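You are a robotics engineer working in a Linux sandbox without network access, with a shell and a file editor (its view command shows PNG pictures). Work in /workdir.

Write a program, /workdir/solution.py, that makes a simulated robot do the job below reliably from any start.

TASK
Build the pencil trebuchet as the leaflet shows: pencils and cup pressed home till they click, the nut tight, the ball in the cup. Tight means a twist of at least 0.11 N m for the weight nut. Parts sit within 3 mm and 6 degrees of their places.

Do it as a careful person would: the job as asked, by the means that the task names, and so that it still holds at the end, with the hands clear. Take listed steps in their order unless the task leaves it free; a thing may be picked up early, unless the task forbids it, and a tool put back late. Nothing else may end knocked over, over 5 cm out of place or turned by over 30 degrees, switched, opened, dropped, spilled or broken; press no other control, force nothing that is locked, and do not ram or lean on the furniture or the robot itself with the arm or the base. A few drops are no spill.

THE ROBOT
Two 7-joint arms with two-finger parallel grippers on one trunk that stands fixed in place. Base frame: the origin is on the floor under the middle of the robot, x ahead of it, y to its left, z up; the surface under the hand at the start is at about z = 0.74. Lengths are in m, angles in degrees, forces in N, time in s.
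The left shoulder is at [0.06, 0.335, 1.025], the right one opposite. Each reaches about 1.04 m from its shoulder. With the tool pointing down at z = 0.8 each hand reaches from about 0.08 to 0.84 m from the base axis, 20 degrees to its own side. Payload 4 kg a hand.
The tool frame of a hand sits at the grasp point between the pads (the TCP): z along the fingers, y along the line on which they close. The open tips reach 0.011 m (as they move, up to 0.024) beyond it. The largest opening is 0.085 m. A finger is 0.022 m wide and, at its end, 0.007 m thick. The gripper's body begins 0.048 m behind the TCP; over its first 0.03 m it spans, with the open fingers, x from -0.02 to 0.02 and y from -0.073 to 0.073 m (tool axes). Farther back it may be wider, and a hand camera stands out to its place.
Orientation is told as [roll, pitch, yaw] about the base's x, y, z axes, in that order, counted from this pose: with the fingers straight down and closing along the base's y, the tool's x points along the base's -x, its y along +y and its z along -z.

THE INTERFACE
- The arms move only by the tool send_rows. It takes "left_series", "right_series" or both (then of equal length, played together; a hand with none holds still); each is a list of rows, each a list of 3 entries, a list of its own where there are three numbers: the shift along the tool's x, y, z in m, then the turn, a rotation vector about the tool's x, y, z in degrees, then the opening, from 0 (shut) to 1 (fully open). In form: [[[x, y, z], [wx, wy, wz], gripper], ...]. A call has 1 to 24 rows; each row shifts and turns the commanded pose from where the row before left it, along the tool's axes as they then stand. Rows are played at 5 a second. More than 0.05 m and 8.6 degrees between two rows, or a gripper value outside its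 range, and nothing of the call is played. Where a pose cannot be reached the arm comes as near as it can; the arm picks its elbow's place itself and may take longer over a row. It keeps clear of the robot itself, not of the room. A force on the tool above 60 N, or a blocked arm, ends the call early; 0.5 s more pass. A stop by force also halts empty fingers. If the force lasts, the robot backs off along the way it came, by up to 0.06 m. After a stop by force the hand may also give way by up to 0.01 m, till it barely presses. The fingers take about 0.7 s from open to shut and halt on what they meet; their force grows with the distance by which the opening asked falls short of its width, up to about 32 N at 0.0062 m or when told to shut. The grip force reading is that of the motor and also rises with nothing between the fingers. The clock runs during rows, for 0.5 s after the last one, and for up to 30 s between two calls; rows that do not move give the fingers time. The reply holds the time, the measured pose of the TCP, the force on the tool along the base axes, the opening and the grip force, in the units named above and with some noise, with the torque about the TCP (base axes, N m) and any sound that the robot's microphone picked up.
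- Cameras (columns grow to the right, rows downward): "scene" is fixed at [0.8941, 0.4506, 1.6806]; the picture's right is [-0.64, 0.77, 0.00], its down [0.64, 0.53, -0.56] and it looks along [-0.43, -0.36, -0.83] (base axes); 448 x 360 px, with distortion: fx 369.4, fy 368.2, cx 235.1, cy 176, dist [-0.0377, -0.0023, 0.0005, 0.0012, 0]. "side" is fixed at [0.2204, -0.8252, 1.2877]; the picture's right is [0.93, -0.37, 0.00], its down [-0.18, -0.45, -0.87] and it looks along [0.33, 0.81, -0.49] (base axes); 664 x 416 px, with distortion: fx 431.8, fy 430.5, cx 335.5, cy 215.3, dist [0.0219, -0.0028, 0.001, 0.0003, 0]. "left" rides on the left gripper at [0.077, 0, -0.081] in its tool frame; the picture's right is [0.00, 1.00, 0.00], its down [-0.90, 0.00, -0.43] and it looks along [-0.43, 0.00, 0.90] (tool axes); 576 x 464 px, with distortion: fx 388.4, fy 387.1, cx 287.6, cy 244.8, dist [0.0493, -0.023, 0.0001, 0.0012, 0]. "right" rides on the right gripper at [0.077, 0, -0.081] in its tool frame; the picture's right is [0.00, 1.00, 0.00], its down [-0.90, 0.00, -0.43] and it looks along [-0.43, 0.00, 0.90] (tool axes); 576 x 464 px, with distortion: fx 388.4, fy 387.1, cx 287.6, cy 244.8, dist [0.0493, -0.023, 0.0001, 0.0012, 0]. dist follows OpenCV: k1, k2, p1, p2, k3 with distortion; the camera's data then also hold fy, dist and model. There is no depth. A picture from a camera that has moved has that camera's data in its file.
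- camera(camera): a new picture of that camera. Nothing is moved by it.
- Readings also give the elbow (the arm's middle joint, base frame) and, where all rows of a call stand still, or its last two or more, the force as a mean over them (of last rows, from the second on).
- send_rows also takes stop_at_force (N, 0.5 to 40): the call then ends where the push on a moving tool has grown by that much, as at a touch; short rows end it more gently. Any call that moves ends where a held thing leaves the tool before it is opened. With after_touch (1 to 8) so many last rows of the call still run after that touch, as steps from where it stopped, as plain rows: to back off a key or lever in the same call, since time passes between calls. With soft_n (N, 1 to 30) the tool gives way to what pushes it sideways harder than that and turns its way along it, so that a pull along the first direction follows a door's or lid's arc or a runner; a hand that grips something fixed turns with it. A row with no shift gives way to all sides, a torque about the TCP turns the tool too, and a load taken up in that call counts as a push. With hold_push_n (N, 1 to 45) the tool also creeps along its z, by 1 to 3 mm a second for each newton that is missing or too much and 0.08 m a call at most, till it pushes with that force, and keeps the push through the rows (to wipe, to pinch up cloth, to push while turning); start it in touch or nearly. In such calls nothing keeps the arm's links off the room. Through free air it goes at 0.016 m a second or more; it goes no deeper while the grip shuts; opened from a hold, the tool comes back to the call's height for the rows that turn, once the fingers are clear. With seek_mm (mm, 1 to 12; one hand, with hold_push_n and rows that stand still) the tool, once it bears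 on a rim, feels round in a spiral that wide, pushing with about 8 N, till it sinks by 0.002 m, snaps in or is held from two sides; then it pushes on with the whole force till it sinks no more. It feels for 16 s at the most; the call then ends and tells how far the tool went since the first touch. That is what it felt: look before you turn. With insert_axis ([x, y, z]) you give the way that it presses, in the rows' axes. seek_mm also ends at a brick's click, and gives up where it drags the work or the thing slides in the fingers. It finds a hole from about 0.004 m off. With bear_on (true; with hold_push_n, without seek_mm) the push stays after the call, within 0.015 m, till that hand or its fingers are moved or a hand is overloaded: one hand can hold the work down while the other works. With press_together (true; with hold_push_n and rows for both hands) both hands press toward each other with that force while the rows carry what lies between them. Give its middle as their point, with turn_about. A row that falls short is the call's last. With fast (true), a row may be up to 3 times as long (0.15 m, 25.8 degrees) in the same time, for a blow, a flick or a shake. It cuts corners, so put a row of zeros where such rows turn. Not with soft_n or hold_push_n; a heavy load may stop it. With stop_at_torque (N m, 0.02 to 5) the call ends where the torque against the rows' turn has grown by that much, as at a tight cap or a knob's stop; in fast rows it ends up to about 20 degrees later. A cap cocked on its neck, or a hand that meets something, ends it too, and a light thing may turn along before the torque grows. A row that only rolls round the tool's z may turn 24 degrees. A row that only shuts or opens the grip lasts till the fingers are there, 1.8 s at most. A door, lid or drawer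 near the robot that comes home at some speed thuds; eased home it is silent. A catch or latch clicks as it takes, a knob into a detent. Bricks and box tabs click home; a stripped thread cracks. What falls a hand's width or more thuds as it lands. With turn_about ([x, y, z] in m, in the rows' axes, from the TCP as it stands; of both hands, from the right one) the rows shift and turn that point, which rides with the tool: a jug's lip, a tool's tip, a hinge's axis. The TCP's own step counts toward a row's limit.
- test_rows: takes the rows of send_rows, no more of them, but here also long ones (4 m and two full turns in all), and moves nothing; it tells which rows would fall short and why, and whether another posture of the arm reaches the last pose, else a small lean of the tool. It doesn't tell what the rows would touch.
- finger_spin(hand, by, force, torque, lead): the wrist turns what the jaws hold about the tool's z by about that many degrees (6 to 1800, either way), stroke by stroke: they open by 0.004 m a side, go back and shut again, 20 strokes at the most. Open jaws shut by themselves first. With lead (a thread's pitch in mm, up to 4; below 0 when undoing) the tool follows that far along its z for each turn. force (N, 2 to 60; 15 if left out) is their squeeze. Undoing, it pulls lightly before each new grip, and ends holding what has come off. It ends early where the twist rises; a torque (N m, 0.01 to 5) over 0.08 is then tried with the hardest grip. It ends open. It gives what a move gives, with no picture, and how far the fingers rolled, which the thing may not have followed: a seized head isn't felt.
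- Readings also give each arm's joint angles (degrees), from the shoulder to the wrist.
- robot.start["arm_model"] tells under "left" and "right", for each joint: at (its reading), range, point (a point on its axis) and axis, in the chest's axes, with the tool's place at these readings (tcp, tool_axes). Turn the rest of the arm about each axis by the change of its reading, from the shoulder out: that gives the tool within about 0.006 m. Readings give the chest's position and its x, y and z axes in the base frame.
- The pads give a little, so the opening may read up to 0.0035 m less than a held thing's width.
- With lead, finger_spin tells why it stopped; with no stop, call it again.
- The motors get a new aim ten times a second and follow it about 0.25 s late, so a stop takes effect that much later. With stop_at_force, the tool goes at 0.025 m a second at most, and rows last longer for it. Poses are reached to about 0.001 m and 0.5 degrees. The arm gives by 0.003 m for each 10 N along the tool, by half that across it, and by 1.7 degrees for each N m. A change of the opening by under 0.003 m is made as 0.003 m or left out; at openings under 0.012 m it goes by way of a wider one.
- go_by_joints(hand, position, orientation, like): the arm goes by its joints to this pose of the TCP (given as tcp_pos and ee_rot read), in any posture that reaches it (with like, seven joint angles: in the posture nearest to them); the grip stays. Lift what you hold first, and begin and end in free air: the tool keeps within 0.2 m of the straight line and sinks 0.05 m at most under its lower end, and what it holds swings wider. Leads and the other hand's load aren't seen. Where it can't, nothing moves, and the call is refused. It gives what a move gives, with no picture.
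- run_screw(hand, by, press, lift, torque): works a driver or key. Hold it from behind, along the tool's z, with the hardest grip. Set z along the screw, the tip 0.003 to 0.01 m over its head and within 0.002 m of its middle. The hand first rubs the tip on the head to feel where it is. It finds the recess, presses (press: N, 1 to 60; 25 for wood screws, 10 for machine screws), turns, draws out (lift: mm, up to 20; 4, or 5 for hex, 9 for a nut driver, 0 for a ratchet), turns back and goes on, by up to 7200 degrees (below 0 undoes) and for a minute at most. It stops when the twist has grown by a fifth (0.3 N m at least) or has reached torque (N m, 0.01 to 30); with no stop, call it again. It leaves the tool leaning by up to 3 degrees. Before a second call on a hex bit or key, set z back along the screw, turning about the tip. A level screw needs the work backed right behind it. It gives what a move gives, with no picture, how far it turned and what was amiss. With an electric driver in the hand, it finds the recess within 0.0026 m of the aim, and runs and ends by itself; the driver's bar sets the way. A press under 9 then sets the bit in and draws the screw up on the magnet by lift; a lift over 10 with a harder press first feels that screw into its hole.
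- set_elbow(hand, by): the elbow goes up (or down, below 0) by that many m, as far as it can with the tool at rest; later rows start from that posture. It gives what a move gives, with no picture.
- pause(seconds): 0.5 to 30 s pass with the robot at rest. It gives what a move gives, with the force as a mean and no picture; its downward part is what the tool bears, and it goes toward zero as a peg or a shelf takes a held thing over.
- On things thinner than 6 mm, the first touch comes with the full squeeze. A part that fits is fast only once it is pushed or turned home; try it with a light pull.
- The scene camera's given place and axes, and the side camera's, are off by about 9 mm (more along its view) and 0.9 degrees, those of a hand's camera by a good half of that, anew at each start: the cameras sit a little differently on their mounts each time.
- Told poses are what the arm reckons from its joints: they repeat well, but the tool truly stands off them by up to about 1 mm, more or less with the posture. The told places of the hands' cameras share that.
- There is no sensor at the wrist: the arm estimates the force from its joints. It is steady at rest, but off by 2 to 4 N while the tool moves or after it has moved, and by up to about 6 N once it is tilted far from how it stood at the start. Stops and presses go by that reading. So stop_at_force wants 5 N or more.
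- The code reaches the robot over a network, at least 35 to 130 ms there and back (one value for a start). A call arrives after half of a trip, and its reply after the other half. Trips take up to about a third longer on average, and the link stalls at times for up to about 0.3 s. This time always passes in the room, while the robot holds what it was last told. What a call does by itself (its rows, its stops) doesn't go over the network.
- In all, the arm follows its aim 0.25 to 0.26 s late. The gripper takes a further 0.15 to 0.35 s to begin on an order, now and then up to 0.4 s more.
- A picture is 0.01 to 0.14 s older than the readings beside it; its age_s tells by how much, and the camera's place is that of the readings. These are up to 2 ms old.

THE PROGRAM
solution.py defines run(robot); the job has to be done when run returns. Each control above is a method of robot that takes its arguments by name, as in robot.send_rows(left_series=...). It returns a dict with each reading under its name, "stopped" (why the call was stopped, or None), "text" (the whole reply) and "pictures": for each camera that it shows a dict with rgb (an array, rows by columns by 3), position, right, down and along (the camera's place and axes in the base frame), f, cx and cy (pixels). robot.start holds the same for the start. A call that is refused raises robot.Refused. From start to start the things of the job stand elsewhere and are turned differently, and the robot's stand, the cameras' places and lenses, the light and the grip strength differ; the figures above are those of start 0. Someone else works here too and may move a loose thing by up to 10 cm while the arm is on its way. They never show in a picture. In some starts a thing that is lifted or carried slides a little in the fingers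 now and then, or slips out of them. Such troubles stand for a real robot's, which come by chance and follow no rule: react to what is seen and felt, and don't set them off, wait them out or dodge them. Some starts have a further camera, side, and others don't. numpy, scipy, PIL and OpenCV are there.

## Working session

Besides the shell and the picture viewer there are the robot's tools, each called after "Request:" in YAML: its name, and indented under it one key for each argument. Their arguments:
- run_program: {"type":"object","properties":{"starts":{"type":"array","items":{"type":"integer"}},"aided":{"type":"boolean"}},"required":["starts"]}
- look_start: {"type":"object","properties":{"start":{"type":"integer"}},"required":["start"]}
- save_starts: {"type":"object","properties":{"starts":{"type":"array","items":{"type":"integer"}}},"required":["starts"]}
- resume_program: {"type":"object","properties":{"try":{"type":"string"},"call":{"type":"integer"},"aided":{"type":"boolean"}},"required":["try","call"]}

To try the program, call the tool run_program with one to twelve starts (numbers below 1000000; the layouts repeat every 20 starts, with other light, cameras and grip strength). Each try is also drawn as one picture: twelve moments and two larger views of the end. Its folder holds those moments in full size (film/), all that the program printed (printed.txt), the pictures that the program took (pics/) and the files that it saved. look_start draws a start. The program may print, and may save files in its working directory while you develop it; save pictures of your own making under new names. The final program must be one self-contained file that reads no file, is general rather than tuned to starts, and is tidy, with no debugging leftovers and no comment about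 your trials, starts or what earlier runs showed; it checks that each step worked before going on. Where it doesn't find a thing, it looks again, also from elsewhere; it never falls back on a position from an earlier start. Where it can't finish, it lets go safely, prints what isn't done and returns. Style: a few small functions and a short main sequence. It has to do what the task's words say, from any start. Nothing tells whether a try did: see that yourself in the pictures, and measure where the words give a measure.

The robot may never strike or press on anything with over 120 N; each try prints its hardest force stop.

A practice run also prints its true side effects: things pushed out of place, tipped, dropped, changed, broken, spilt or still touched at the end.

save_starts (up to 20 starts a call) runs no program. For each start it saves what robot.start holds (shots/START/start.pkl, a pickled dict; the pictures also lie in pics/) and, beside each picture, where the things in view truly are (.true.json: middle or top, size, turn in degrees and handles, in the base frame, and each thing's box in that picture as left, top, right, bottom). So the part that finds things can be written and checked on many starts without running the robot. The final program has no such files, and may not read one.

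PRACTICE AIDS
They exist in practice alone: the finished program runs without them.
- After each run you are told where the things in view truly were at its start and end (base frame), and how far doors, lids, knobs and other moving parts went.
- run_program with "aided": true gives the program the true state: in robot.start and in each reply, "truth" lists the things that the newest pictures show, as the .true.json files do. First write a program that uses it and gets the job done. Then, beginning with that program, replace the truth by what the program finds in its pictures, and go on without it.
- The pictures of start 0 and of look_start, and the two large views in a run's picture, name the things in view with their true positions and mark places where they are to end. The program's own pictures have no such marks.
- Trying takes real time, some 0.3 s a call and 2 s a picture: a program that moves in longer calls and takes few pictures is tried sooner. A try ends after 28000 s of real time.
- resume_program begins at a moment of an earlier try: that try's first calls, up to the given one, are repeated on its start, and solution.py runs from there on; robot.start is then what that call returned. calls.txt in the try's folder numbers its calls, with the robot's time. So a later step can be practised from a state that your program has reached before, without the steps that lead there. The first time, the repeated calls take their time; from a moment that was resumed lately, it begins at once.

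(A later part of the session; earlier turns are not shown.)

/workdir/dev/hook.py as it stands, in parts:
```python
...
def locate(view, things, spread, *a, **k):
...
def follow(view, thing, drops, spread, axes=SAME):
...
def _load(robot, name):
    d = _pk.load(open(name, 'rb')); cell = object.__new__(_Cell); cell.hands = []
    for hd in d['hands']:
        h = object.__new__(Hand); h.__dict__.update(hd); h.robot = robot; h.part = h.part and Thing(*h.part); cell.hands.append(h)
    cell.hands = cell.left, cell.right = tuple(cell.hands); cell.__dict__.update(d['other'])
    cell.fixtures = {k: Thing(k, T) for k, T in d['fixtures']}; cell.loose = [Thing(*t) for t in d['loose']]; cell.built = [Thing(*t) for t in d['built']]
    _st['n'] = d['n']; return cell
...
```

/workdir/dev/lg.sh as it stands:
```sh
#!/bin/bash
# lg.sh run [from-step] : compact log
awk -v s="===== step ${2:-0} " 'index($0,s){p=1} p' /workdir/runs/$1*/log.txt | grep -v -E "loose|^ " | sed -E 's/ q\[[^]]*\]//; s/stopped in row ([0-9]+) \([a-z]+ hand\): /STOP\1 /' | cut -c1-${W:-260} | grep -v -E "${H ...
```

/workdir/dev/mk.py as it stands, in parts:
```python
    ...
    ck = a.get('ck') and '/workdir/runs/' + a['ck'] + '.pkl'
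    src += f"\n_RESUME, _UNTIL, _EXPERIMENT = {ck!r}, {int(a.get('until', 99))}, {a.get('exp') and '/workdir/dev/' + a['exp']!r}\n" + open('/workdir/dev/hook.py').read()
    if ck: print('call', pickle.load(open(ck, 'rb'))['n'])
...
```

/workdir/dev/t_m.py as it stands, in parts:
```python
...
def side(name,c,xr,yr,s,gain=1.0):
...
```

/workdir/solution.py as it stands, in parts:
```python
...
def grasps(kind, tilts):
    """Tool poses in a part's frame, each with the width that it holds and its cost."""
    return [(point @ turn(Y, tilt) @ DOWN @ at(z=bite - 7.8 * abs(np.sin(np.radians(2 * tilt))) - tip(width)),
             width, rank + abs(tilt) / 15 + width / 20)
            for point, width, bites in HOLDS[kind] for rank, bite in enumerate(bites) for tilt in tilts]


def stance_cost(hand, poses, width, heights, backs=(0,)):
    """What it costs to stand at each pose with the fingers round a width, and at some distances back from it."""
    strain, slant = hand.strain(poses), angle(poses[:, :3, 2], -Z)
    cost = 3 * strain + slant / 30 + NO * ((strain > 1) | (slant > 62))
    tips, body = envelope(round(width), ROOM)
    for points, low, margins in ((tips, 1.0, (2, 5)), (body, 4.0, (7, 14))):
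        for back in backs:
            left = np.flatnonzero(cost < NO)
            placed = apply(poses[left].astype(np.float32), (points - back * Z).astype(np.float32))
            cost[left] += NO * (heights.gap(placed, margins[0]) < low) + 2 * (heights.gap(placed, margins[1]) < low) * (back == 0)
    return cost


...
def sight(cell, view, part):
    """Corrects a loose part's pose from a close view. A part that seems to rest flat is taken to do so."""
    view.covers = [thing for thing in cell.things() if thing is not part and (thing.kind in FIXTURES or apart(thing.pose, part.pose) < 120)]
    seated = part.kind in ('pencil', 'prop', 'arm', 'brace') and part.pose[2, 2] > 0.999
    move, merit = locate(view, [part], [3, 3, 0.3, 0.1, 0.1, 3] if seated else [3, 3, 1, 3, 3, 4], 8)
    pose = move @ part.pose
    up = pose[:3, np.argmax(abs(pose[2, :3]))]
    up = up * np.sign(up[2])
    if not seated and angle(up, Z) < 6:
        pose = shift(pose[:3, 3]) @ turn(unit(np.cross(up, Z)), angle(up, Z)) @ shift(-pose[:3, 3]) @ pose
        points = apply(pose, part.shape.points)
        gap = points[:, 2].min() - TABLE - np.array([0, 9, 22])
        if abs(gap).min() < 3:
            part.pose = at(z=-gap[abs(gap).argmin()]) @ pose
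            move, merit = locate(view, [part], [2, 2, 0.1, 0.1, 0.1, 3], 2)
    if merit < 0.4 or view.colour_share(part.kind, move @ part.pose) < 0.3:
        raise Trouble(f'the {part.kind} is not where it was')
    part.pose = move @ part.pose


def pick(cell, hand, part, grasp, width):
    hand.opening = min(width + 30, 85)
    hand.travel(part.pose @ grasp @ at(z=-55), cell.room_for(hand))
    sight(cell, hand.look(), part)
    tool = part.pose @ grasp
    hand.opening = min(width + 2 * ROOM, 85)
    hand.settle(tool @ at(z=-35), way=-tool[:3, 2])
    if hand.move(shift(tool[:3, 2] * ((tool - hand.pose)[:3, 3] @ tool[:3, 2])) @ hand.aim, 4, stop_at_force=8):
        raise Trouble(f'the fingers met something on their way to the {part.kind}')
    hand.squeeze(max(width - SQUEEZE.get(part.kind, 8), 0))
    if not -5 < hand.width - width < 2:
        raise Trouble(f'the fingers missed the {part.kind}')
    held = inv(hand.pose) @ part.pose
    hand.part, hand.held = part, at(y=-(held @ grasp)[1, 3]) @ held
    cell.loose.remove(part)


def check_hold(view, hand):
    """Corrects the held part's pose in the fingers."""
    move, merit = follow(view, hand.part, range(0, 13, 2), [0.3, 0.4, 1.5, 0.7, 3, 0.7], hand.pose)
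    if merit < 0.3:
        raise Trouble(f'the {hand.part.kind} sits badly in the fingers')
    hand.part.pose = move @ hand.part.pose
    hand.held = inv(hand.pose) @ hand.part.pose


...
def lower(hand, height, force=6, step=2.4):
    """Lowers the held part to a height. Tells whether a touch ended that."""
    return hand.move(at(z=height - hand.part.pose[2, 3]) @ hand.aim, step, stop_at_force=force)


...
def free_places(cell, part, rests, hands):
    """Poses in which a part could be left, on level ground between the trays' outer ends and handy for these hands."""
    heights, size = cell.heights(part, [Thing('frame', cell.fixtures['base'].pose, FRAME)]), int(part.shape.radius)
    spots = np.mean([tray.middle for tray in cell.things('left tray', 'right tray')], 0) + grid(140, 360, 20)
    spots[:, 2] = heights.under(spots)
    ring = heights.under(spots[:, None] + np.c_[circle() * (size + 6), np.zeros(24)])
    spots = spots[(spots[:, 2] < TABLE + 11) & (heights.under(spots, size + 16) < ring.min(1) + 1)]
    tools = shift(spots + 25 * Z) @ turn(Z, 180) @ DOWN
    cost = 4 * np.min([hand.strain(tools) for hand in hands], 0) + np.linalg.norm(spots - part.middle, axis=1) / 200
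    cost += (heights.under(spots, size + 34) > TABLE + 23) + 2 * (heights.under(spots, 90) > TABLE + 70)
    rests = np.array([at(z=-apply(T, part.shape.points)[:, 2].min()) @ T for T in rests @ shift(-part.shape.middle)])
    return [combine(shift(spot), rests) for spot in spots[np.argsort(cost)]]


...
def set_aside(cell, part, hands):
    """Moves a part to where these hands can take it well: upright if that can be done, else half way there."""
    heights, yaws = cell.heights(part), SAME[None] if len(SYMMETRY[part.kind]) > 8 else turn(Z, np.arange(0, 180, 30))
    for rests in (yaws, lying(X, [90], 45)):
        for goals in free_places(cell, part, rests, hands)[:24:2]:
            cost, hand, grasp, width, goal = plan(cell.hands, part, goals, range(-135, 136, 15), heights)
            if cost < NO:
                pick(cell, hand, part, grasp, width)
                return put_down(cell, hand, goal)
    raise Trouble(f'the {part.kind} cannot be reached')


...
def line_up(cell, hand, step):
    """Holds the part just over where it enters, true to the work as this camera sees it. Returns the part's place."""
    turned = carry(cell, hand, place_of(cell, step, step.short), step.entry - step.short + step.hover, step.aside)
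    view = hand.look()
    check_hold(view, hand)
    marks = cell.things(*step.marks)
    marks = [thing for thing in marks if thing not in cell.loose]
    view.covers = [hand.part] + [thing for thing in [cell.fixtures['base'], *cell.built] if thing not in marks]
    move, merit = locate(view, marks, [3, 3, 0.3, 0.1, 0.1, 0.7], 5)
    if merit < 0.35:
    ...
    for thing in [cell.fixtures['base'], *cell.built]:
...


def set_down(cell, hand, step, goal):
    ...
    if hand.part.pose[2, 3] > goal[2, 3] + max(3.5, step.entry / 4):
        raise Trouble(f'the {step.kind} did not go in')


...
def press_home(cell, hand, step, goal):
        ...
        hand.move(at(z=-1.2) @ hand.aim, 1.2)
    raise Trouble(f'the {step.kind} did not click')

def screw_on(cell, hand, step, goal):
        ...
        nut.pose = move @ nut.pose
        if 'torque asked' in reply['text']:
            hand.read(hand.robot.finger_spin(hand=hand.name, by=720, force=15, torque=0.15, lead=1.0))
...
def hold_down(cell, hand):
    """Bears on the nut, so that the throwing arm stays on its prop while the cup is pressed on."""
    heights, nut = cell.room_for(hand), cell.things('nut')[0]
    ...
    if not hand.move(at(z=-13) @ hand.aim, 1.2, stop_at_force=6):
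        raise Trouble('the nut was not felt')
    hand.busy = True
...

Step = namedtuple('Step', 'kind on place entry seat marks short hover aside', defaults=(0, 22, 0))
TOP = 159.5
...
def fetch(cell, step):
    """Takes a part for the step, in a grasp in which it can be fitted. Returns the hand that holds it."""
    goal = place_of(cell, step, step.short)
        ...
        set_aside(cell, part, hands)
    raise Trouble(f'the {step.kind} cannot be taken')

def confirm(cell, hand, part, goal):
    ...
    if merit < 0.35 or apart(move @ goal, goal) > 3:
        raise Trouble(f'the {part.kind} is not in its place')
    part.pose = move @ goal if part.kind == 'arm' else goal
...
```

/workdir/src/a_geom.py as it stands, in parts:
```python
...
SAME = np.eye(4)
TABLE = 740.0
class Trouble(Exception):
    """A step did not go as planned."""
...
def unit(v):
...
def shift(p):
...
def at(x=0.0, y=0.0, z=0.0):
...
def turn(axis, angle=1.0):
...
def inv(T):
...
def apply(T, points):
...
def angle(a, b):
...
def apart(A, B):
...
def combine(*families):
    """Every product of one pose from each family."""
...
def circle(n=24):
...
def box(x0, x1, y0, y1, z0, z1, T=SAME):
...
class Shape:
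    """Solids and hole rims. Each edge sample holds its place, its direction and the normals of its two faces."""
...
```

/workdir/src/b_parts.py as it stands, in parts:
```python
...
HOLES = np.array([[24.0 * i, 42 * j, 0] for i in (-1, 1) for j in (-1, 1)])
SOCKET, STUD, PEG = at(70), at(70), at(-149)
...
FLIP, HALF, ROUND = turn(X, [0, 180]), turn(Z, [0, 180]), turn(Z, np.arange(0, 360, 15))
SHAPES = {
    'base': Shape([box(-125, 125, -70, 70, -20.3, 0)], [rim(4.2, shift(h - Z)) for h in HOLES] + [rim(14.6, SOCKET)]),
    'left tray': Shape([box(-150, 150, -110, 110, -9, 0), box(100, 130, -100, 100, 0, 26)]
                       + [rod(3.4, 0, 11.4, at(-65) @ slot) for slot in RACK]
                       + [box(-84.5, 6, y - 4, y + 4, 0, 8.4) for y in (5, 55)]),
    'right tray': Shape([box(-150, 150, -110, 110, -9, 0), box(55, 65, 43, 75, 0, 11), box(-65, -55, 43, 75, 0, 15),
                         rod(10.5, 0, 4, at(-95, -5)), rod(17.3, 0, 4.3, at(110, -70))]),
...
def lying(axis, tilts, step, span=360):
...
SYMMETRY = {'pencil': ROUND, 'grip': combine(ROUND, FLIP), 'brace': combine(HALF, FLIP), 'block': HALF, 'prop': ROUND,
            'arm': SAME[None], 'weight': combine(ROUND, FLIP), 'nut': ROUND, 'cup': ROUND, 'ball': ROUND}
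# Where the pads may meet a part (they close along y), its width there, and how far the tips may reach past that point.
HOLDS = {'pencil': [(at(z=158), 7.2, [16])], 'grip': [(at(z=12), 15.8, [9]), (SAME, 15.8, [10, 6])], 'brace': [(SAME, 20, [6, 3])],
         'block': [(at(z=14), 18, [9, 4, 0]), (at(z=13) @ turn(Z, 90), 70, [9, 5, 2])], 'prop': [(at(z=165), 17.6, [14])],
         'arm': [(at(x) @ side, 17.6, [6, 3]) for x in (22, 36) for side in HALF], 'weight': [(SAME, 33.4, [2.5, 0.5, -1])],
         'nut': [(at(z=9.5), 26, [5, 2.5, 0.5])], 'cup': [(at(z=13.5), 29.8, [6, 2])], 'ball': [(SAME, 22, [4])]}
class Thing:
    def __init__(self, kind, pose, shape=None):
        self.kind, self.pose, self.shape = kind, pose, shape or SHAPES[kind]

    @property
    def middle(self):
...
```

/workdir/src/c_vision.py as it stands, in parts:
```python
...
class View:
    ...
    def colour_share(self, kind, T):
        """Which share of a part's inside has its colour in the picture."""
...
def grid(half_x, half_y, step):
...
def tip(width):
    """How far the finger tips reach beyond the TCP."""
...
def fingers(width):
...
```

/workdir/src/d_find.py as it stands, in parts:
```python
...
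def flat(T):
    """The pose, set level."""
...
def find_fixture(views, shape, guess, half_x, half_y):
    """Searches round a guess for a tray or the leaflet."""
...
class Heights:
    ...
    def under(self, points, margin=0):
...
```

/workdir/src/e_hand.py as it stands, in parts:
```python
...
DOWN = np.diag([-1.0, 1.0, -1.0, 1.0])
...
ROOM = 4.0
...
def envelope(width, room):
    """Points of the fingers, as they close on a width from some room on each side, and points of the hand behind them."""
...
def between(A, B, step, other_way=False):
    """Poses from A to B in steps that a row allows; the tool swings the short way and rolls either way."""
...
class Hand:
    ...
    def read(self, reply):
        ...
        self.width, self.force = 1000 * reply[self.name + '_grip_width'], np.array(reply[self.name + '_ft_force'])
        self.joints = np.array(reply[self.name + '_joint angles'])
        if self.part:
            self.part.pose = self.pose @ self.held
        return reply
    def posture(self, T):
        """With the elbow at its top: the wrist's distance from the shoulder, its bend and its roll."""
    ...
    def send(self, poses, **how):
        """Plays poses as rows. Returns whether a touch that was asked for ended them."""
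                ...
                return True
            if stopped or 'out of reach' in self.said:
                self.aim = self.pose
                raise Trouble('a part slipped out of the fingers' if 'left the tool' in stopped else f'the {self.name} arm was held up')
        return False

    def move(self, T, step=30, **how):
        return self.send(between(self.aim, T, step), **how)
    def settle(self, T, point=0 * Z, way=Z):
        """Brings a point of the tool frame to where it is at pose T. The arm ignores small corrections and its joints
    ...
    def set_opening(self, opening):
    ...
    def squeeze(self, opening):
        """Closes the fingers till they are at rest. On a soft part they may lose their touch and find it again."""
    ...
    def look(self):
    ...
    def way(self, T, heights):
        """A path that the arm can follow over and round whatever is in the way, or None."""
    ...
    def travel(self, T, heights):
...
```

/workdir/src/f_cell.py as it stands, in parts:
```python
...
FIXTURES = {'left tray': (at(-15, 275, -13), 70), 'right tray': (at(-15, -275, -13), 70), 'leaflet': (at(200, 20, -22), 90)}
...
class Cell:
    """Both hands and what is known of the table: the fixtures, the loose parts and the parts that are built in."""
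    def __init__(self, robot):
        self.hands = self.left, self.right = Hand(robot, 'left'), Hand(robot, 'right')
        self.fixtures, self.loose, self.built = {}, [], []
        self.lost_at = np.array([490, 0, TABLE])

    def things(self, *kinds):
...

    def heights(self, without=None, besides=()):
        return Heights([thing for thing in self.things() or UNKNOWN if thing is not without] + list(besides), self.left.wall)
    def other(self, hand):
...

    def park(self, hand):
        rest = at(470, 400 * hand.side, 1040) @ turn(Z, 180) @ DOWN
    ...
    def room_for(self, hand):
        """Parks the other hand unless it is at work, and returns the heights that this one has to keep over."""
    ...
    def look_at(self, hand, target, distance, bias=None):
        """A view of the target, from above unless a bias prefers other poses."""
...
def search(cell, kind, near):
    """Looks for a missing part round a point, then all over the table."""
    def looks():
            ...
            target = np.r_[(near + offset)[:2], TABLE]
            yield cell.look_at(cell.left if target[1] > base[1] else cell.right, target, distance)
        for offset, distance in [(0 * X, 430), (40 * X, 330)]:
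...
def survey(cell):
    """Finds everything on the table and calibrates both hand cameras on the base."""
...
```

```bash
cd /workdir; cp -r src /tmp/src_bak1; python3 - <<'EOF'
def sub(p, *pairs):
    s=open(p).read()
    for a,b in zip(pairs[::2],pairs[1::2]):
        assert s.count(a)==1,(p,a,s.count(a)); s=s.replace(a,b)
    open(p,'w').write(s)
sub('src/e_hand.py',
"""        self.joints = np.array(reply[self.name + '_joint angles'])
""","""        self.joints = np.array(reply[self.name + '_joint angles'])
        self.holds = reply[self.name + '_grasp_force'] > 0.5 and self.width > 3
""",
"""            if stopped or 'out of reach' in self.said:
                self.aim = self.pose
                raise Trouble('a part slipped out of the fingers' if 'left the tool' in stopped else f'the {self.name} arm was held up')
""","""            if stopped or 'out of reach' in self.said:
                self.aim = self.pose if stopped else self.aim
                raise Trouble('a part slipped in the fingers' if 'left the tool' in stopped else f'the {self.name} arm was held up')
            if self.part and not self.holds:
                raise Trouble('a part slipped in the fingers')
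""")
sub('src/b_parts.py',
"""        self.kind, self.pose, self.shape = kind, pose, shape or SHAPES[kind]
""","""        self.kind, self.pose, self.origin, self.shape = kind, pose, pose, shape or SHAPES[kind]
""",
"""'pencil': [(at(z=158), 7.2, [16])]""","""'pencil': [(at(z=158), 7.2, [16, 2.5, 0.5])]""",
"""'prop': [(at(z=165), 17.6, [14])]""","""'prop': [(at(z=167), 17.6, [16, 7, 4])]""",
"""[(at(z=12), 15.8, [9]), (SAME, 15.8, [10, 6])]""","""[(at(z=12), 15.8, [9, 5, 2]), (SAME, 15.8, [10, 6])]""")
sub('src/f_cell.py',
"""        self.fixtures, self.loose, self.built = {}, [], []
        self.lost_at = np.array([490, 0, TABLE])
""","""        self.fixtures, self.loose, self.built, self.lost = {}, [], [], None
""",
"""    def heights(self""","""    def work(self, *kinds):
        return [thing for thing in [self.fixtures['base'], *self.built] if not kinds or thing.kind in kinds]

    def lose(self, part):
        self.loose, self.lost = [other for other in self.loose if other is not part], part

    def heights(self""",
"""    def park(self""","""    def nearest(self, point):
        return self.left if point[1] > self.fixtures['base'].middle[1] else self.right

    def park(self""",
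"""cell.look_at(cell.left if target[1] > base[1] else cell.right, target, distance)""","""cell.look_at(cell.nearest(target), target, distance)""")
EOF
cat > src/g_carry.py <<'EOF'


# ---------------------------------------------------------------- picking and carrying

NO = 50.0
FRAME = Shape([box(-35, 90, -55, 55, 0, 225), box(-165, -35, -15, 15, 0, 200)])
SQUEEZE = {'grip': 1.3, 'cup': 3.0, 'ball': 3.0}
UPRIGHT, ANY_TILT = (0, -15, 15, -30, 30), range(-135, 136, 15)


def grasps(kind, tilts, offsets=(0,)):
    """Tool poses in a part's frame, each with the width that it holds and its cost."""
    return [(point @ turn(Y, tilt) @ DOWN @ at(offset, 0, bite - 7.8 * abs(np.sin(np.radians(2 * tilt))) - tip(width)),
             width, 1.5 * rank + abs(tilt) / 12 + width / 20 + abs(offset) / 2)
            for point, width, bites in HOLDS[kind] for rank, bite in enumerate(bites) for tilt in tilts for offset in offsets]


def stance_cost(hand, poses, width, heights, backs=(0,)):
    """What it costs to stand at each pose with the fingers round a width, and at some distances back from it."""
    strain, slant = hand.strain(poses), angle(poses[:, :3, 2], -Z)
    cost = 3 * strain + slant / 30 + NO * ((strain > 1) | (slant > 62))
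    tips, body = envelope(round(width), ROOM)
    for points, low, margins in ((tips, 1.0, (2, 5)), (body, 4.0, (7, 14))):
        for back in backs:
            left = np.flatnonzero(cost < NO)
            placed = apply(poses[left].astype(np.float32), (points - back * Z).astype(np.float32))
            cost[left] += NO * (heights.gap(placed, margins[0]) < low) + 2 * (heights.gap(placed, margins[1]) < low) * (back == 0)
    return cost


def ways_to_take(cell, hands, part, choices):
    """The grasps in which the part can be taken, cheapest first: the cost, the hand, the grasp and its width."""
    heights, turns, ways = cell.heights(part), SYMMETRY[part.kind], []
    for grasp, width, cost in choices:
        for hand in hands:
            taking = stance_cost(hand, combine(part.pose, turns, grasp), width, heights, (0, 20, 55))
            if taking.min() < NO:
                ways.append((cost + taking.min(), hand, turns[taking.argmin()] @ grasp, width))
    return sorted(ways, key=lambda way: way[0])


def plan(part, ways, goals, heights):
    """The cheapest of the ways that also brings the part to a goal: its cost, the hand, the grasp, its width and the goal."""
    best, turns = (NO, None, None, None, None), SYMMETRY[part.kind]
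    for cost, hand, grasp, width in ways:
        if cost < best[0]:
            giving = stance_cost(hand, combine(goals, turns, grasp), width, heights)
            best = min(best, (cost + giving.min(), hand, grasp, width, goals[giving.argmin() // len(turns)]), key=lambda o: o[0])
    return best


def sight(cell, view, part):
    """Corrects a loose part's pose from a close view, and tells whether it was there. A part that seems level is taken to be."""
    view.covers = [thing for thing in cell.things() if thing is not part and (thing.kind in FIXTURES or apart(thing.pose, part.pose) < 120)]
    seated = part.kind in ('pencil', 'prop', 'arm', 'brace') and part.pose[2, 2] > 0.999
    move, merit = locate(view, [part], [3, 3, 0.3, 0.1, 0.1, 3] if seated else [3, 3, 1, 3, 3, 4], 8)
    pose = move @ part.pose
    up = pose[:3, np.argmax(abs(pose[2, :3]))]
    up = up * np.sign(up[2])
    if part.shape.radius < 50 and angle(up, Z) < 6:
        level = shift(pose[:3, 3]) @ turn(unit(np.cross(up, Z)), angle(up, Z)) @ shift(-pose[:3, 3]) @ pose
        gap = apply(level, part.shape.points)[:, 2].min() - TABLE - np.array([0, 9, 22])
        if abs(gap).min() < 3:
            level = at(z=-gap[abs(gap).argmin()]) @ level
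            move, merit = locate(view, [Thing(part.kind, level)], [2, 2, 0.1, 0.1, 0.1, 3], 2)
            pose = move @ level
    if merit < 0.4 or view.colour_share(part.kind, pose) < 0.3:
        return False
    part.pose = part.origin = pose
    return True


def pick(cell, hand, part, grasp, width):
    hand.opening = min(width + 30, 85)
    hand.travel(part.pose @ grasp @ at(z=-55), cell.room_for(hand))
    cell.lose(part)
    if not sight(cell, hand.look(), part):
        raise Trouble(f'the {part.kind} is not where it was')
    tool = part.pose @ grasp
    hand.opening, hand.busy = min(width + 2 * ROOM, 85), True
    hand.settle(tool @ at(z=-35), way=-tool[:3, 2])
    if hand.move(shift(tool[:3, 2] * ((tool - hand.pose)[:3, 3] @ tool[:3, 2])) @ hand.aim, 4, stop_at_force=8):
        raise Trouble(f'the fingers met something on their way to the {part.kind}')
    hand.squeeze(max(width - SQUEEZE.get(part.kind, 8), 0))
    if not (hand.holds and -5 < hand.width - width < 2):
        raise Trouble(f'the fingers missed the {part.kind}')
    held = inv(hand.pose) @ part.pose
    hand.part, hand.held, hand.busy, cell.lost = part, at(y=-(held @ grasp)[1, 3]) @ held, False, None


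def check_hold(view, hand):
    """Corrects the held part's pose in the fingers."""
    move, merit = follow(view, hand.part, range(0, 13, 2), [0.3, 0.4, 1.5, 0.7, 3, 0.7], hand.pose)
    if merit < 0.3:
        raise Trouble(f'the {hand.part.kind} sits badly in the fingers')
    hand.part.pose = move @ hand.part.pose
    hand.held = inv(hand.pose) @ hand.part.pose


def best_turn(cell, hand, goal):
    """The goal, turned so that the hand can bring its part there most easily."""
    goals = combine(goal, SYMMETRY[hand.part.kind])
    tools = goals @ inv(hand.held)
    cost = stance_cost(hand, tools, hand.width, cell.room_for(hand))
    return goals[np.argmin(cost + abs(hand.posture(tools)[2] - hand.posture(hand.aim)[2]) / 150)]


def lower(hand, height, force=6, step=2.4):
    """Lowers the held part to a height. Tells whether a touch ended that."""
    return hand.move(at(z=height - hand.part.pose[2, 3]) @ hand.aim, step, stop_at_force=force)


def let_go(cell, hand):
    """Opens and draws back. The part counts as lost till it is seen again."""
    cell.lost, hand.part, hand.busy = hand.part or cell.lost, None, True
    hand.squeeze(min(max(hand.width + 2 * ROOM + 2, hand.opening), 85))
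    hand.move(hand.aim @ at(z=-45), 12)
    hand.busy = False


def put_down(cell, hand, goal):
    part, heights = hand.part, cell.room_for(hand)
    hand.travel(at(z=40) @ goal @ inv(hand.held), heights)
    hand.settle(at(z=30) @ goal @ inv(hand.held))
    lower(hand, goal[2, 3] + 2, step=4) or lower(hand, goal[2, 3] - 2, step=1.2)
    let_go(cell, hand)
    part.pose = part.origin = goal
    cell.loose, cell.lost = cell.loose + [part], None


def free_places(cell, part, rests, hands):
    """Poses in which a part could be left, on level ground between the trays' outer ends and handy for these hands."""
    heights = cell.heights(part, [Thing('frame', cell.fixtures['base'].pose, FRAME)])
    rests = np.array([at(z=-apply(T, part.shape.points)[:, 2].min()) @ T for T in rests @ shift(-part.shape.middle)])
    size = int(np.linalg.norm(apply(rests[0], part.shape.points)[:, :2], axis=1).max())
    spots = np.mean([tray.middle for tray in cell.things('left tray', 'right tray')], 0) + grid(140, 360, 20)
    spots[:, 2] = heights.under(spots)
    ring = heights.under(spots[:, None] + np.c_[circle() * (size + 6), np.zeros(24)])
    spots = spots[(spots[:, 2] < TABLE + 11) & (heights.under(spots, size + 16) < ring.min(1) + 1)]
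    tools = shift(spots + 25 * Z) @ turn(Z, 180) @ DOWN
    cost = 4 * np.min([hand.strain(tools) for hand in hands], 0) + np.linalg.norm(spots - part.middle, axis=1) / 200
    cost += (heights.under(spots, size + 34) > TABLE + 23) + 2 * (heights.under(spots, 90) > TABLE + 70)
    return [combine(shift(spot), rests) for spot in spots[np.argsort(cost)]]


def set_aside(cell, part, hands):
    """Moves a part to where these hands can take it well: upright if that can be done, else half way there."""
    ways, heights = ways_to_take(cell, cell.hands, part, grasps(part.kind, ANY_TILT, (0, -6, 6))), cell.heights(part)
    for rests in (SAME[None] if len(SYMMETRY[part.kind]) > 8 else turn(Z, np.arange(0, 360, 30)), lying(X, [90], 45)):
        for goals in free_places(cell, part, rests, hands)[:40:2]:
            cost, hand, grasp, width, goal = plan(part, ways, goals, heights)
            if cost < NO:
                pick(cell, hand, part, grasp, width)
                return put_down(cell, hand, best_turn(cell, hand, goal))
    cell.lose(part)
    raise Trouble(f'the {part.kind} cannot be reached')
EOF
cat > src/h_job.py <<'EOF'


# ---------------------------------------------------------------- fitting

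def align(cell, view, kinds, part, search=5):
    """Moves what is known of the work onto the picture, going by parts of these kinds. Tells whether they were seen."""
    marks = cell.work(*kinds)
    view.covers = [part] + [thing for thing in cell.work() if thing not in marks]
    move, merit = locate(view, marks, [3, 3, 0.3, 0.1, 0.1, 0.7], search)
    for thing in cell.work() if merit > 0.35 else []:
        thing.pose = move @ thing.pose
    return merit > 0.35


def find_work(cell, hand):
    """Looks for the base round where it stood."""
    base = cell.fixtures['base']
    views = [cell.look_at(hand, base.middle + offset, 460) for offset in (-50 * X, 50 * X)]
    pose, merit = find_fixture(views, base.shape, base.pose, 110, 110)
    move = flat(pose) @ inv(base.pose)
    for thing in cell.work() if merit > 0.3 else []:
        thing.pose = at(z=-move[2, 3]) @ move @ thing.pose


def place_of(cell, step):
    return cell.work(step.on)[0].pose @ step.place


def line_up(cell, hand, step):
    """Holds the part just over where it enters, true to the work as this camera sees it. Returns the part's place."""
    turned = inv(place_of(cell, step)) @ at(z=-step.short) @ best_turn(cell, hand, at(z=step.short) @ place_of(cell, step))
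    tool = at(z=step.entry + step.hover) @ place_of(cell, step) @ turned @ inv(hand.held)
    hand.travel(tool @ at(y=step.aside), cell.room_for(hand))
    view = hand.look()
    check_hold(view, hand)
    if not align(cell, view, step.marks, hand.part):
        find_work(cell, hand)
        raise Trouble(f'the place for the {step.kind} was not to be seen')
    goal = place_of(cell, step) @ turned
    hand.settle(at(z=step.entry + 2.5) @ goal @ inv(hand.held), hand.held[:3, 3])
    return goal


def set_down(cell, hand, step, goal):
    """Lowers the part onto its seat. Where it stands on the rim it is lifted, and tried a little to each side."""
    start, spare = hand.aim, max(3.5, step.entry / 4) + step.short
    for offset in [0 * X, *(1.6 * X, -1.6 * X, 1.6 * Y, -1.6 * Y) @ start[:3, :3].T * [1, 1, 0]]:
        if offset.any():
            hand.send(between(hand.aim, start, 4) + 0)
            hand.send(shift(offset + np.outer([5, 5, 2.5, 0], Z)) @ start)
        if step.short:
            lower(hand, goal[2, 3] + step.short, 10, 4)
        elif not lower(hand, goal[2, 3] + 3, step=2.4 if step.entry < 25 else 3.5):
            lower(hand, goal[2, 3] - 2.5, step=1.2)
        if hand.part.pose[2, 3] < goal[2, 3] + spare:
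            return
    raise Trouble(f'the {step.kind} did not go in')


def press_home(cell, hand, step, goal):
    set_down(cell, hand, step, goal)
    for _ in range(14):
        if 'snap' in hand.said or 'click' in hand.said:
            return
        if hand.force[2] > 34:
            break
        hand.move(at(z=-1.2) @ hand.aim, 1.2)
    raise Trouble(f'the {step.kind} did not click')


def screw_on(cell, hand, step, goal):
    """Sets the nut on its thread and turns it till it has stood the twist twice. The hand drifts as it spins, so each
    round begins on the stud's axis."""
    set_down(cell, hand, step._replace(entry=32), goal)
    cell.lost, hand.part, hand.busy, tight = hand.part, None, True, 0
    hand.set_opening(38.0)
    for _ in range(14):
        hand.settle(shift(goal[:3, 3] + (4.5 + tip(26)) * Z) @ flat(at(*-hand.pose[:3, 3]) @ hand.pose @ DOWN) @ DOWN)
        reply = hand.read(hand.robot.finger_spin(hand=hand.name, by=540, force=15, torque=0.15, lead=0.8))
        hand.aim, tight = hand.pose, (tight + 1) * ('torque asked' in reply['text'])
        if tight == 2:
            return
    raise Trouble('the nut did not get tight')


def hold_down(cell, hand):
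    """Bears on the nut, so that the throwing arm stays on its prop while the cup is pressed on."""
    heights, nut = cell.room_for(hand), cell.work('nut')[0]
    tools = combine(nut.pose @ at(z=13.7 + tip(10)), ROUND, DOWN)
    tool = tools[stance_cost(hand, at(z=8) @ tools, 10, heights).argmin()]
    hand.opening = 10.0
    hand.travel(at(z=25) @ tool, heights)
    hand.busy = True
    hand.settle(at(z=7) @ tool)
    if not hand.move(at(z=-13) @ hand.aim, 1.2, stop_at_force=6):
        raise Trouble('the nut was not felt')
    for _ in range(2):
        hand.move(at(z=0.3 * (hand.force[2] - 30)) @ hand.aim, 1.2)


def press_cup(cell, hand, step, goal):
    helper = cell.other(hand)
    hold_down(cell, helper)
    press_home(cell, hand, step, line_up(cell, hand, step))
    let_go(cell, hand)
    helper.move(at(z=50) @ helper.aim, 4)
    helper.busy = False


Step = namedtuple('Step', 'kind on place entry seat marks short hover aside', defaults=(0, 22, 0))
TOP = 159.5

STEPS = [
    *(Step('pencil', 'base', shift(hole) @ at(z=TOP - 175), 15.5, press_home, ['base'], hover=8, aside=14) for hole in HOLES),
    *(Step('grip', 'base', shift(hole) @ at(z=17), TOP, set_down, ['pencil'], short=72) for hole in HOLES),
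    *(Step('brace', 'base', at(x, 0, 39.5) @ turn(Z, 90), TOP - 34, set_down, ['pencil'], short=30) for x in (24, -24)),
    *(Step('block', 'base', at(0, y, TOP - 18.3), 18.3, set_down, ['pencil']) for y in (42, -42)),
    Step('prop', 'base', SOCKET @ at(z=-7), 7, set_down, ['base']),
    Step('arm', 'base', at(z=170.6), 12, set_down, ['block', 'pencil']),
    *(Step('weight', 'arm', STUD @ at(z=13.8 + 9 * i), 44.6 - 9 * i, set_down, ['arm']) for i in range(3)),
    Step('nut', 'arm', STUD @ at(z=36.3), 17.6, screw_on, ['arm']),
    Step('cup', 'arm', PEG @ at(z=2.6), 5.1, press_cup, ['arm']),
    Step('ball', 'cup', at(z=20), 12, set_down, ['cup', 'arm'], short=6.5)]


# ---------------------------------------------------------------- the job

def find_again(cell, step):
    """Looks for a part that got away: over its place, where it came from, and then on the table."""
    part, goal = cell.lost, place_of(cell, step)
    for pose, rise in [(goal, step.entry + 6), (part.origin, 0)]:
        if np.linalg.norm((pose - part.pose)[:2, 3]) < 60:
            view = cell.look_at(cell.nearest(pose[:3, 3]), apply(pose, part.shape.middle), 200 + part.shape.radius,
                                lambda poses, slant, roll: abs(slant - 30) / 10)
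            view.covers, found = cell.work(), Thing(part.kind, pose)
            found.pose = follow(view, found, -np.arange(0, rise + 1, 3), [2, 2, 1.5, 1, 1, 2])[0] @ pose
            if sight(cell, view, found):
                cell.loose.append(found)
                break
    else:
        search(cell, part.kind, part.middle)
    cell.lost = None


def fetch(cell, step):
    """Takes a part for the step, in a grasp in which it can be fitted. Returns the hand that holds it."""
    goal = at(z=step.short) @ place_of(cell, step)
    hands = [cell.nearest(goal[:3, 3])] if step.kind == 'cup' else cell.hands
    choices = grasps(step.kind, ANY_TILT if step.kind == 'pencil' else UPRIGHT)
    for _ in range(4):
        if not any(part.kind == step.kind for part in cell.loose):
            search(cell, step.kind, goal[:3, 3])
        options = [(plan(part, ways_to_take(cell, hands, part, choices), [goal], cell.heights(part)), part)
                   for part in cell.loose if part.kind == step.kind]
        (cost, hand, grasp, width, _), part = min(options, key=lambda option: option[0][0])
        if cost < NO:
            pick(cell, hand, part, grasp, width)
            return hand
        set_aside(cell, part, hands)
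    raise Trouble(f'the {step.kind} cannot be taken')


def confirm(cell, hand, step):
    """Checks by eye that the part which was let go sits in its place."""
    view, part = hand.look(), Thing(step.kind, place_of(cell, step))
    align(cell, view, step.marks, part, 4)
    view.covers, part.pose = cell.work(), place_of(cell, step)
    move, merit = locate(view, [part], [1, 1, 1, 0.3, 0.3, 0.7], 2)
    if merit < 0.35 or apart(move @ part.pose, part.pose) > 3:
        raise Trouble(f'the {part.kind} is not in its place')
    part.pose = move @ part.pose if part.kind == 'arm' else part.pose
    cell.built, cell.lost = cell.built + [part], None


def attempt(cell, step):
    if cell.lost:
        find_again(cell, step)
    for part in cell.loose:
        if part.kind == step.kind and step.seat is set_down and apart(part.pose, place_of(cell, step)) < 3:
            cell.loose.remove(part)
            return cell.built.append(Thing(part.kind, place_of(cell, step)))
    hand = next((hand for hand in cell.hands if hand.part), None) or fetch(cell, step)
    step.seat(cell, hand, step, line_up(cell, hand, step))
    if hand.part or hand.busy:
        let_go(cell, hand)
    confirm(cell, hand, step)


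def back_off(cell, put_back):
    """Gets both hands clear of the work. A part that is still held stays in the hand or is put back where it came from."""
    for hand in sorted(cell.hands, key=lambda hand: not hand.part):
        with suppress(Trouble):
            if hand.part:
                hand.squeeze(hand.opening)
            if hand.part and hand.holds:
                hand.move(at(z=12) @ hand.aim, 3, stop_at_force=15)
                if put_back:
                    put_down(cell, hand, hand.part.origin)
            elif hand.part or hand.busy:
                let_go(cell, hand)


def do_step(cell, step):
    for count in range(1, 10):
        try:
            return attempt(cell, step)
        except Trouble as trouble:
            print(f'Try {count} with the {step.kind}: {trouble}.')
            back_off(cell, put_back=count % 3 == 0)
    raise Trouble(f'the {step.kind} could not be fitted')


def run(robot):
    cv2.setNumThreads(1)
    cell, todo = Cell(robot), list(STEPS)
    try:
        survey(cell)
        while todo:
            do_step(cell, todo[0])
            todo.pop(0)
    except Trouble as trouble:
        print(f'Stopped, as {trouble}. Not fitted: {", ".join(step.kind for step in todo)}.')
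    for hand in cell.hands:
        with suppress(Trouble):
            cell.park(hand)
EOF
sed -i 's/between(hand.aim, start, 4) + 0/between(hand.aim, start, 4)/' src/h_job.py
python3 - <<'EOF'
p='/workdir/dev/hook.py'; s=open(p).read()
s=s.replace("cell.__dict__.update(d['other'])","cell.lost = None")
open(p,'w').write(s)
EOF
python3 dev/mk.py ck=024_start20/ck17
```

```text
call 497
1366 lines
```

Request:
resume_program:
  try: "024_start20"
  call: 497

```text
start 20: the program ran to its end; ended at 1187 s after 135 calls; force stops 0; side effects: none; picture: runs/026_start20/film.png
truly, at the start (base frame, m): trebuchet base middle [0.521, 0.041, 0.751], turned -89.0 degrees; pencil grip middle [0.389, 0.226, 0.766], turned -56.0 degrees; pencil grip middle [0.34, 0.142, 0.757], turned 161.0 degrees; pencil grip middle [0.316, 0.202, 0.757], turned 176.0 degrees; pencil grip middle [0.48, 0.436, 0.757], turned 170.0 degrees; cross brace middle [0.488, 0.328, 0.762], turned 0.0 degrees; bearing block middle [0.652, 0.129, 0.759], turned 4.0 degrees; cross brace middle [0.433, 0.328, 0.762], turned 0.0 degrees; bearing block middle [0.397, -0.06, 0.759], turned 68.0 degrees; red prop middle [0.61, -0.323, 0.835], turned -90.0 degrees; throwing arm middle [0.496, -0.193, 0.79], turned 0.0 degrees; steel weight middle [0.403, -0.407, 0.744], turned 69.0 degrees; steel weight middle [0.615, -0.155, 0.753], turned 89.0 degrees; steel weight middle [0.329, -0.051, 0.744], turned -77.0 degrees; cork ball middle [0.41, 0.063, 0.751], turned 79.0 degrees; green pencil middle [0.615, 0.376, 0.838], turned -90.0 degrees
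truly, at the end (base frame, m): trebuchet base middle [0.521, 0.041, 0.751], turned -89.0 degrees; pencil grip middle [0.48, 0.016, 0.779], turned 178.0 degrees; pencil grip middle [0.563, 0.017, 0.779], turned 58.0 degrees; pencil grip middle [0.479, 0.064, 0.779], turned 103.0 degrees; cross brace middle [0.522, 0.017, 0.801], turned 91.0 degrees; bearing block middle [0.564, 0.042, 0.923], turned -88.0 degrees; cross brace middle [0.522, 0.065, 0.801], turned 91.0 degrees; bearing block middle [0.479, 0.04, 0.923], turned 92.0 degrees; red prop middle [0.523, -0.029, 0.841], turned -60.0 degrees; throwing arm middle [0.52, 0.075, 0.955], turned -88.0 degrees; steel weight middle [0.523, -0.029, 0.955], turned 114.0 degrees; steel weight middle [0.523, -0.029, 0.946], turned 107.0 degrees; steel weight middle [0.523, -0.028, 0.964], turned -60.0 degrees; cork ball middle [0.516, 0.192, 0.955], turned 126.0 degrees; green pencil middle [0.564, 0.017, 0.834], turned -119.0 degrees; green pencil middle [0.48, 0.016, 0.834], turned -119.0 degrees
step 19 calls 632 t 1186.9 cpu 6
```

```bash
cd /workdir; HIDE=xxx W=300 dev/lg.sh 026 17 | sed -E 's/r\[[^]]*\] //g; s/hand=right by=540 force=15 orque=0.15 lead=0.8//' | grep -v -E "send [lr]([45]|[12][0-9]) \[[^[]*\[[^[]*\| $"
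```

```text
[497] ===== step 17 nut cpu 1
[501] locate 0501_r nut 1 merit 0.73 at [579.8 -469.2 747.2] d [0.3 -0.3 -0.4] rot [-0.1 -1. -0.5]
[501] locate 0501_r nut 1 merit 0.74 at [579.7 -469.3 746.8] d [-0.1 -0.1 -0. ] rot [-0. -0. -0.2]
[505] send r9 force=8 [579.7 -469.4 769.5] F[0.3 0.2 0.1] w33.5 g0.0 | 
[506] send r1 [579.6 -469.4 769.5] F[0.4 0.1 0.1] w24.8 g35.0 | 
[507] send r1 [579.6 -469.4 769.5] F[0.4 0.2 0.3] w24.8 g34.9 | 
[510] follow 0510_r nut 1 merit 0.61 at [522.4 -32.3 1015.5] d [-0.2 -1.1 -0.2] rot [-0.1 0. -0. ]
[510] locate 0510_r arm 1 merit 0.72 at [521. 74. 955.9] d [0.1 -0.5 -0. ] rot [-0. 0. -0.1]
[514] send r5 force=6 [523. -29.1 1003.8] F[0.6 0.6 2.6] w24.8 g34.7 | 
[515] send r7 force=6 [523.1 -29. 1003.9] F[0.2 0. 0.8] w24.8 g34.2 | STOP6 ; 
[516] send r1 [523.1 -29.1 1003.8] F[0.3 0. -0.1] w38.0 g0.0 | 
[519] fing  [522.3 -28. 995.9] F[0.7 0.9 -0.9] w37.5 g0.0 | fingers rolled: 540.0 / strokes: 4
[524] fing  [522.6 -29.9 996. ] F[1.3 0.6 -0.8] w37.5 g0.1 | fingers rolled: 540.0 / strokes: 4
[529] fing  [522.3 -30.1 996.2] F[0.2 0.5 0.1] w37.5 g0.0 | fingers rolled: 540.0 / strokes: 4
[534] fing  [523. -29.8 997.4] F[-0.9 0.4 -0.1] w38.0 g0.1 | fingers rolled: 540.0 / strokes: 4
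[539] fing  [522.6 -30.3 998. ] F[0.6 0.7 -0.3] w38.0 g0.1 | fingers rolled: 12.0 / strokes: 2 / stopped: the twist at the wrist rose to the torque asked for
[544] fing  [523.2 -30. 997.3] F[0. 1. -0.2] w38.0 g0.1 | fingers rolled: 2.0 / strokes: 2 / stopped: the twist at the wrist rose to the torque asked for
[545] send r1 [523.2 -30. 997.3] F[0. 1. -0.1] w48.0 g0.0 | 
[546] send r1 [523.2 -30. 997.3] F[0. 1. 0.] w48.0 g0.0 | 
[549] locate 0549_r arm 1 merit 0.75 at [518.2 74.3 955.9] d [-2.7 0.2 -0. ] rot [0. 0. 1.2]
[549] locate 0549_r nut 1 merit 0.73 at [522.6 -30. 975.4] d [0.1 -0.3 -0.1] rot [0. -0. 0.]
[549] ===== step 18 cup cpu 2
[551] set_ hand=right by=0.1 [754.2 -289.5 823.2] F[0.4 1. -1. ] w60.0 g0.1 | right hand out of reach, approached as far as the arm can: row 1
[553] locate 0553_r cup 1 merit 0.67 at [767.1 -302.3 746.1] d [0.3 -1.7 0.4] rot [-0.7 -0.4 0.5]
[556] send r9 force=8 [763.1 -298.7 770.3] F[-0.7 0.2 0.2] w38.0 g0.1 | 
[557] send r1 [763.2 -298.7 770.5] F[-0.7 0.3 0.4] w29.5 g16.4 | 
[558] send r1 [763.2 -298.7 770.5] F[-0.7 0.3 0.3] w29.5 g16.9 | 
[564] send r7 force=6 [355.2 -93.2 776.5] F[-0.2 1.4 0. ] w29.5 g18.2 | 
[565] send r4 force=6 [355.1 -92.7 772.3] F[0. 1.3 0. ] w29.5 g17.1 | 
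[566] send r1 [355.1 -92.7 772.3] F[0. 1.3 0. ] w40.0 g0.0 | 
[567] send r1 [355. -92.7 772.3] F[-0.2 1.3 -0.1] w40.0 g0.0 | 
[571] send l3 [356.4 -97.2 830. ] F[0.9 1.1 1.5] w59.5 g0.0 | 
[572] set_ hand=left by=0.1 [356.5 -97.1 830.2] F[0.3 0.6 0.2] w59.5 g0.0 | left hand out of reach, approached as far as the arm can: row 1
[574] locate 0574_l cup 1 merit 0.89 at [357.6 -95.3 750.4] d [-2.4 2.4 0.4] rot [0.3 -0.4 -0.3]
[574] locate 0574_l cup 1 merit 0.86 at [357.7 -95.3 750.1] d [0.1 -0.1 0. ] rot [0. -0. -0.2]
[579] send l9 force=8 [357.9 -94.9 771.5] F[0.3 -0.1 1.4] w37.5 g0.2 | 
[580] send l1 [358. -95. 771.7] F[0.2 0. 1.2] w29.5 g17.4 | 
[581] send l1 [358. -95. 771.7] F[0.2 0. 1.2] w29.5 g17.4 | 
[584] follow 0584_l cup 1 merit 0.79 at [511.2 189.4 976.3] d [0. 0. 0.1] rot [-0.1 0.4 0. ]
[584] locate 0584_l arm 1 merit 0.82 at [518.8 74.5 955.9] d [0.6 0.3 0. ] rot [0. -0. -0.1]
[589] send r11 force=6 [523.1 -29.8 1006.8] F[1. 1. 2.] w10.0 g0.1 | STOP10 ; 
[590] send r7 [523.1 -29.6 1006.6] F[0.8 -0.8 13.3] w10.5 g1.0 | 
[592] send l6 [511.3 190.1 997.8] F[0.2 1.1 0.9] w29.5 g17.3 [523.4 -29.7 1006.6] F[-0.1 -0.6 20.3] w10.5 g0.8 | 
[594] follow 0594_l cup 1 merit 0.78 at [511.2 190.1 976.2] d [-0. 0. 0.] rot [-0.1 0.3 -0. ]
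[594] locate 0594_l arm 1 merit 0.81 at [519.3 75.1 955.9] d [0.5 0.6 0. ] rot [0. -0. -0.1]
[595] send l5 [511.9 190.3 978.3] F[0.2 0.5 2.4] w29.5 g17.0 [523.5 -29.7 1006.6] F[0.2 -0.5 20.2] w10.5 g0.4 | 
[596] send l4 [515.4 190.1 974.7] F[0. 0.2 1.9] w29.5 g17.0 [523.5 -29.6 1006.6] F[0.3 -0.2 19.9] w10.0 g0.4 | 
[597] send l4 [514.9 190. 974.2] F[0. 0.1 2.9] w29.5 g17.0 [523.6 -29.6 1006.6] F[0.2 0. 19.5] w10.0 g0.1 | 
[598] send l2 force=6 [515. 190.2 970.3] F[-1.3 -0.7 6.8] w29.5 g17.3 [523.2 -29.1 1006.5] F[-0.8 0.8 21.4] w10.5 g0.2 | 
[599] send l6 force=6 [515. 190.3 965.8] F[-0.6 -0.7 6.5] w29.3 g20.9 [523.3 -28.6 1006.6] F[-1. -0.5 21.6] w10.0 g0.1 | 
[600] send l1 [515. 190.4 964.6] F[-0.5 0.7 5.7] w29.3 g21.1 [523.6 -28.1 1006.9] F[-0.6 0.7 18.3] w10.0 g0.3 | 
[601] send l1 [515.1 190.5 963.5] F[-0.4 0.3 5.1] w29.3 g20.7 [523.4 -27.9 1007. ] F[-0.9 2.3 20.2] w10.5 g0.7 | 
[602] send l1 [515.4 190.2 962.4] F[-0.6 0.5 4.9] w29.3 g20.5 [523.7 -27.9 1006.9] F[-1.3 1.6 20. ] w10.0 g0.0 | heard: snap
[603] send l1 [515.2 190.3 961.5] F[0.6 0. 1.1] w39.5 g0.1 [524.4 -29. 1006.6] F[0.4 0. 19.8] w10.0 g0.1 | 
[604] send l1 [515.2 190.3 961.8] F[0.6 -0.1 1.1] w39.5 g0.1 [524.3 -28.9 1006.6] F[0.4 0. 19.8] w10.0 g0.2 | 
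[605] send l4 [514.7 190.1 1004.8] F[0.1 0.3 -0.4] w39.5 g0.0 [524.3 -28.9 1006.6] F[0.4 0.1 19.7] w10.0 g0.4 | 
[608] locate 0608_l arm 1 merit 0.86 at [519.9 76.1 955.9] d [0.6 1. 0. ] rot [0. -0. -0.3]
[608] locate 0608_l cup 1 merit 0.79 at [516.3 190.3 945.4] d [0.2 -0.7 0.3] rot [-0.1 -0. 0. ]
[608] ===== step 19 ball cpu 5
[612] locate 0612_l ball 1 merit 0.78 at [409.3 63. 751.4] d [-0.4 -0.1 0.1] rot [-0.2 0.1 -0.1]
[612] locate 0612_l ball 1 merit 0.77 at [409.8 63.2 750.8] d [0.4 0.3 0. ] rot [-0. 0. 0.]
[616] send l9 force=8 [404.7 60.8 774.2] F[0. 0.6 2.3] w29.5 g0.0 | 
[617] send l1 [404.7 60.8 774.3] F[0. 0.6 2.3] w21.5 g20.9 | 
[618] send l1 [404.7 60.8 774.3] F[0. 0.6 2.3] w21.5 g20.9 | 
[621] follow 0621_l ball 1 merit 0.87 at [513.9 191.8 993.1] d [-0.1 -0. 0.2] rot [-0.1 0. 0. ]
[621] locate 0621_l arm 2 merit 0.60 at [518.2 133.2 950.5] d [0.1 -0.4 0. ] rot [-0. 0. -0.1]
[626] send l3 force=10 [515.1 184.4 984.8] F[0.3 0.9 1.8] w21.5 g21.1 | 
[627] send l1 [515. 184.4 984.8] F[0.3 0.9 1.9] w31.2 g0.0 | 
[628] send l1 [515. 184.4 984.8] F[0.3 0.9 1.9] w31.2 g0.1 | 
[631] locate 0631_l arm 2 merit 0.66 at [518.3 132.9 950.6] d [0.2 -0.2 0. ] rot [-0. 0. -0.1]
[631] locate 0631_l ball 1 merit 0.75 at [515.9 191.6 955.4] d [-0.7 1.3 0.3] rot [-0. 0. 0.]
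```

```bash
cd /workdir/runs; python3 -c "
import cv2,numpy as np,glob
f=sorted(glob.glob('026_start20/film/*.png'))[-1]; im=cv2.imread(f)
a=cv2.resize(im[90:300,210:450],None,fx=2.4,fy=2.4,interpolation=cv2.INTER_CUBIC)
b=cv2.imread('026_start20/v0631_l.png'); b=cv2.resize(b,(625,a.shape[0])); cv2.imwrite('/tmp/m.png',np.hstack([a,b]))"; cd ..; python3 dev/mk.py
```

```text
1366 lines
```

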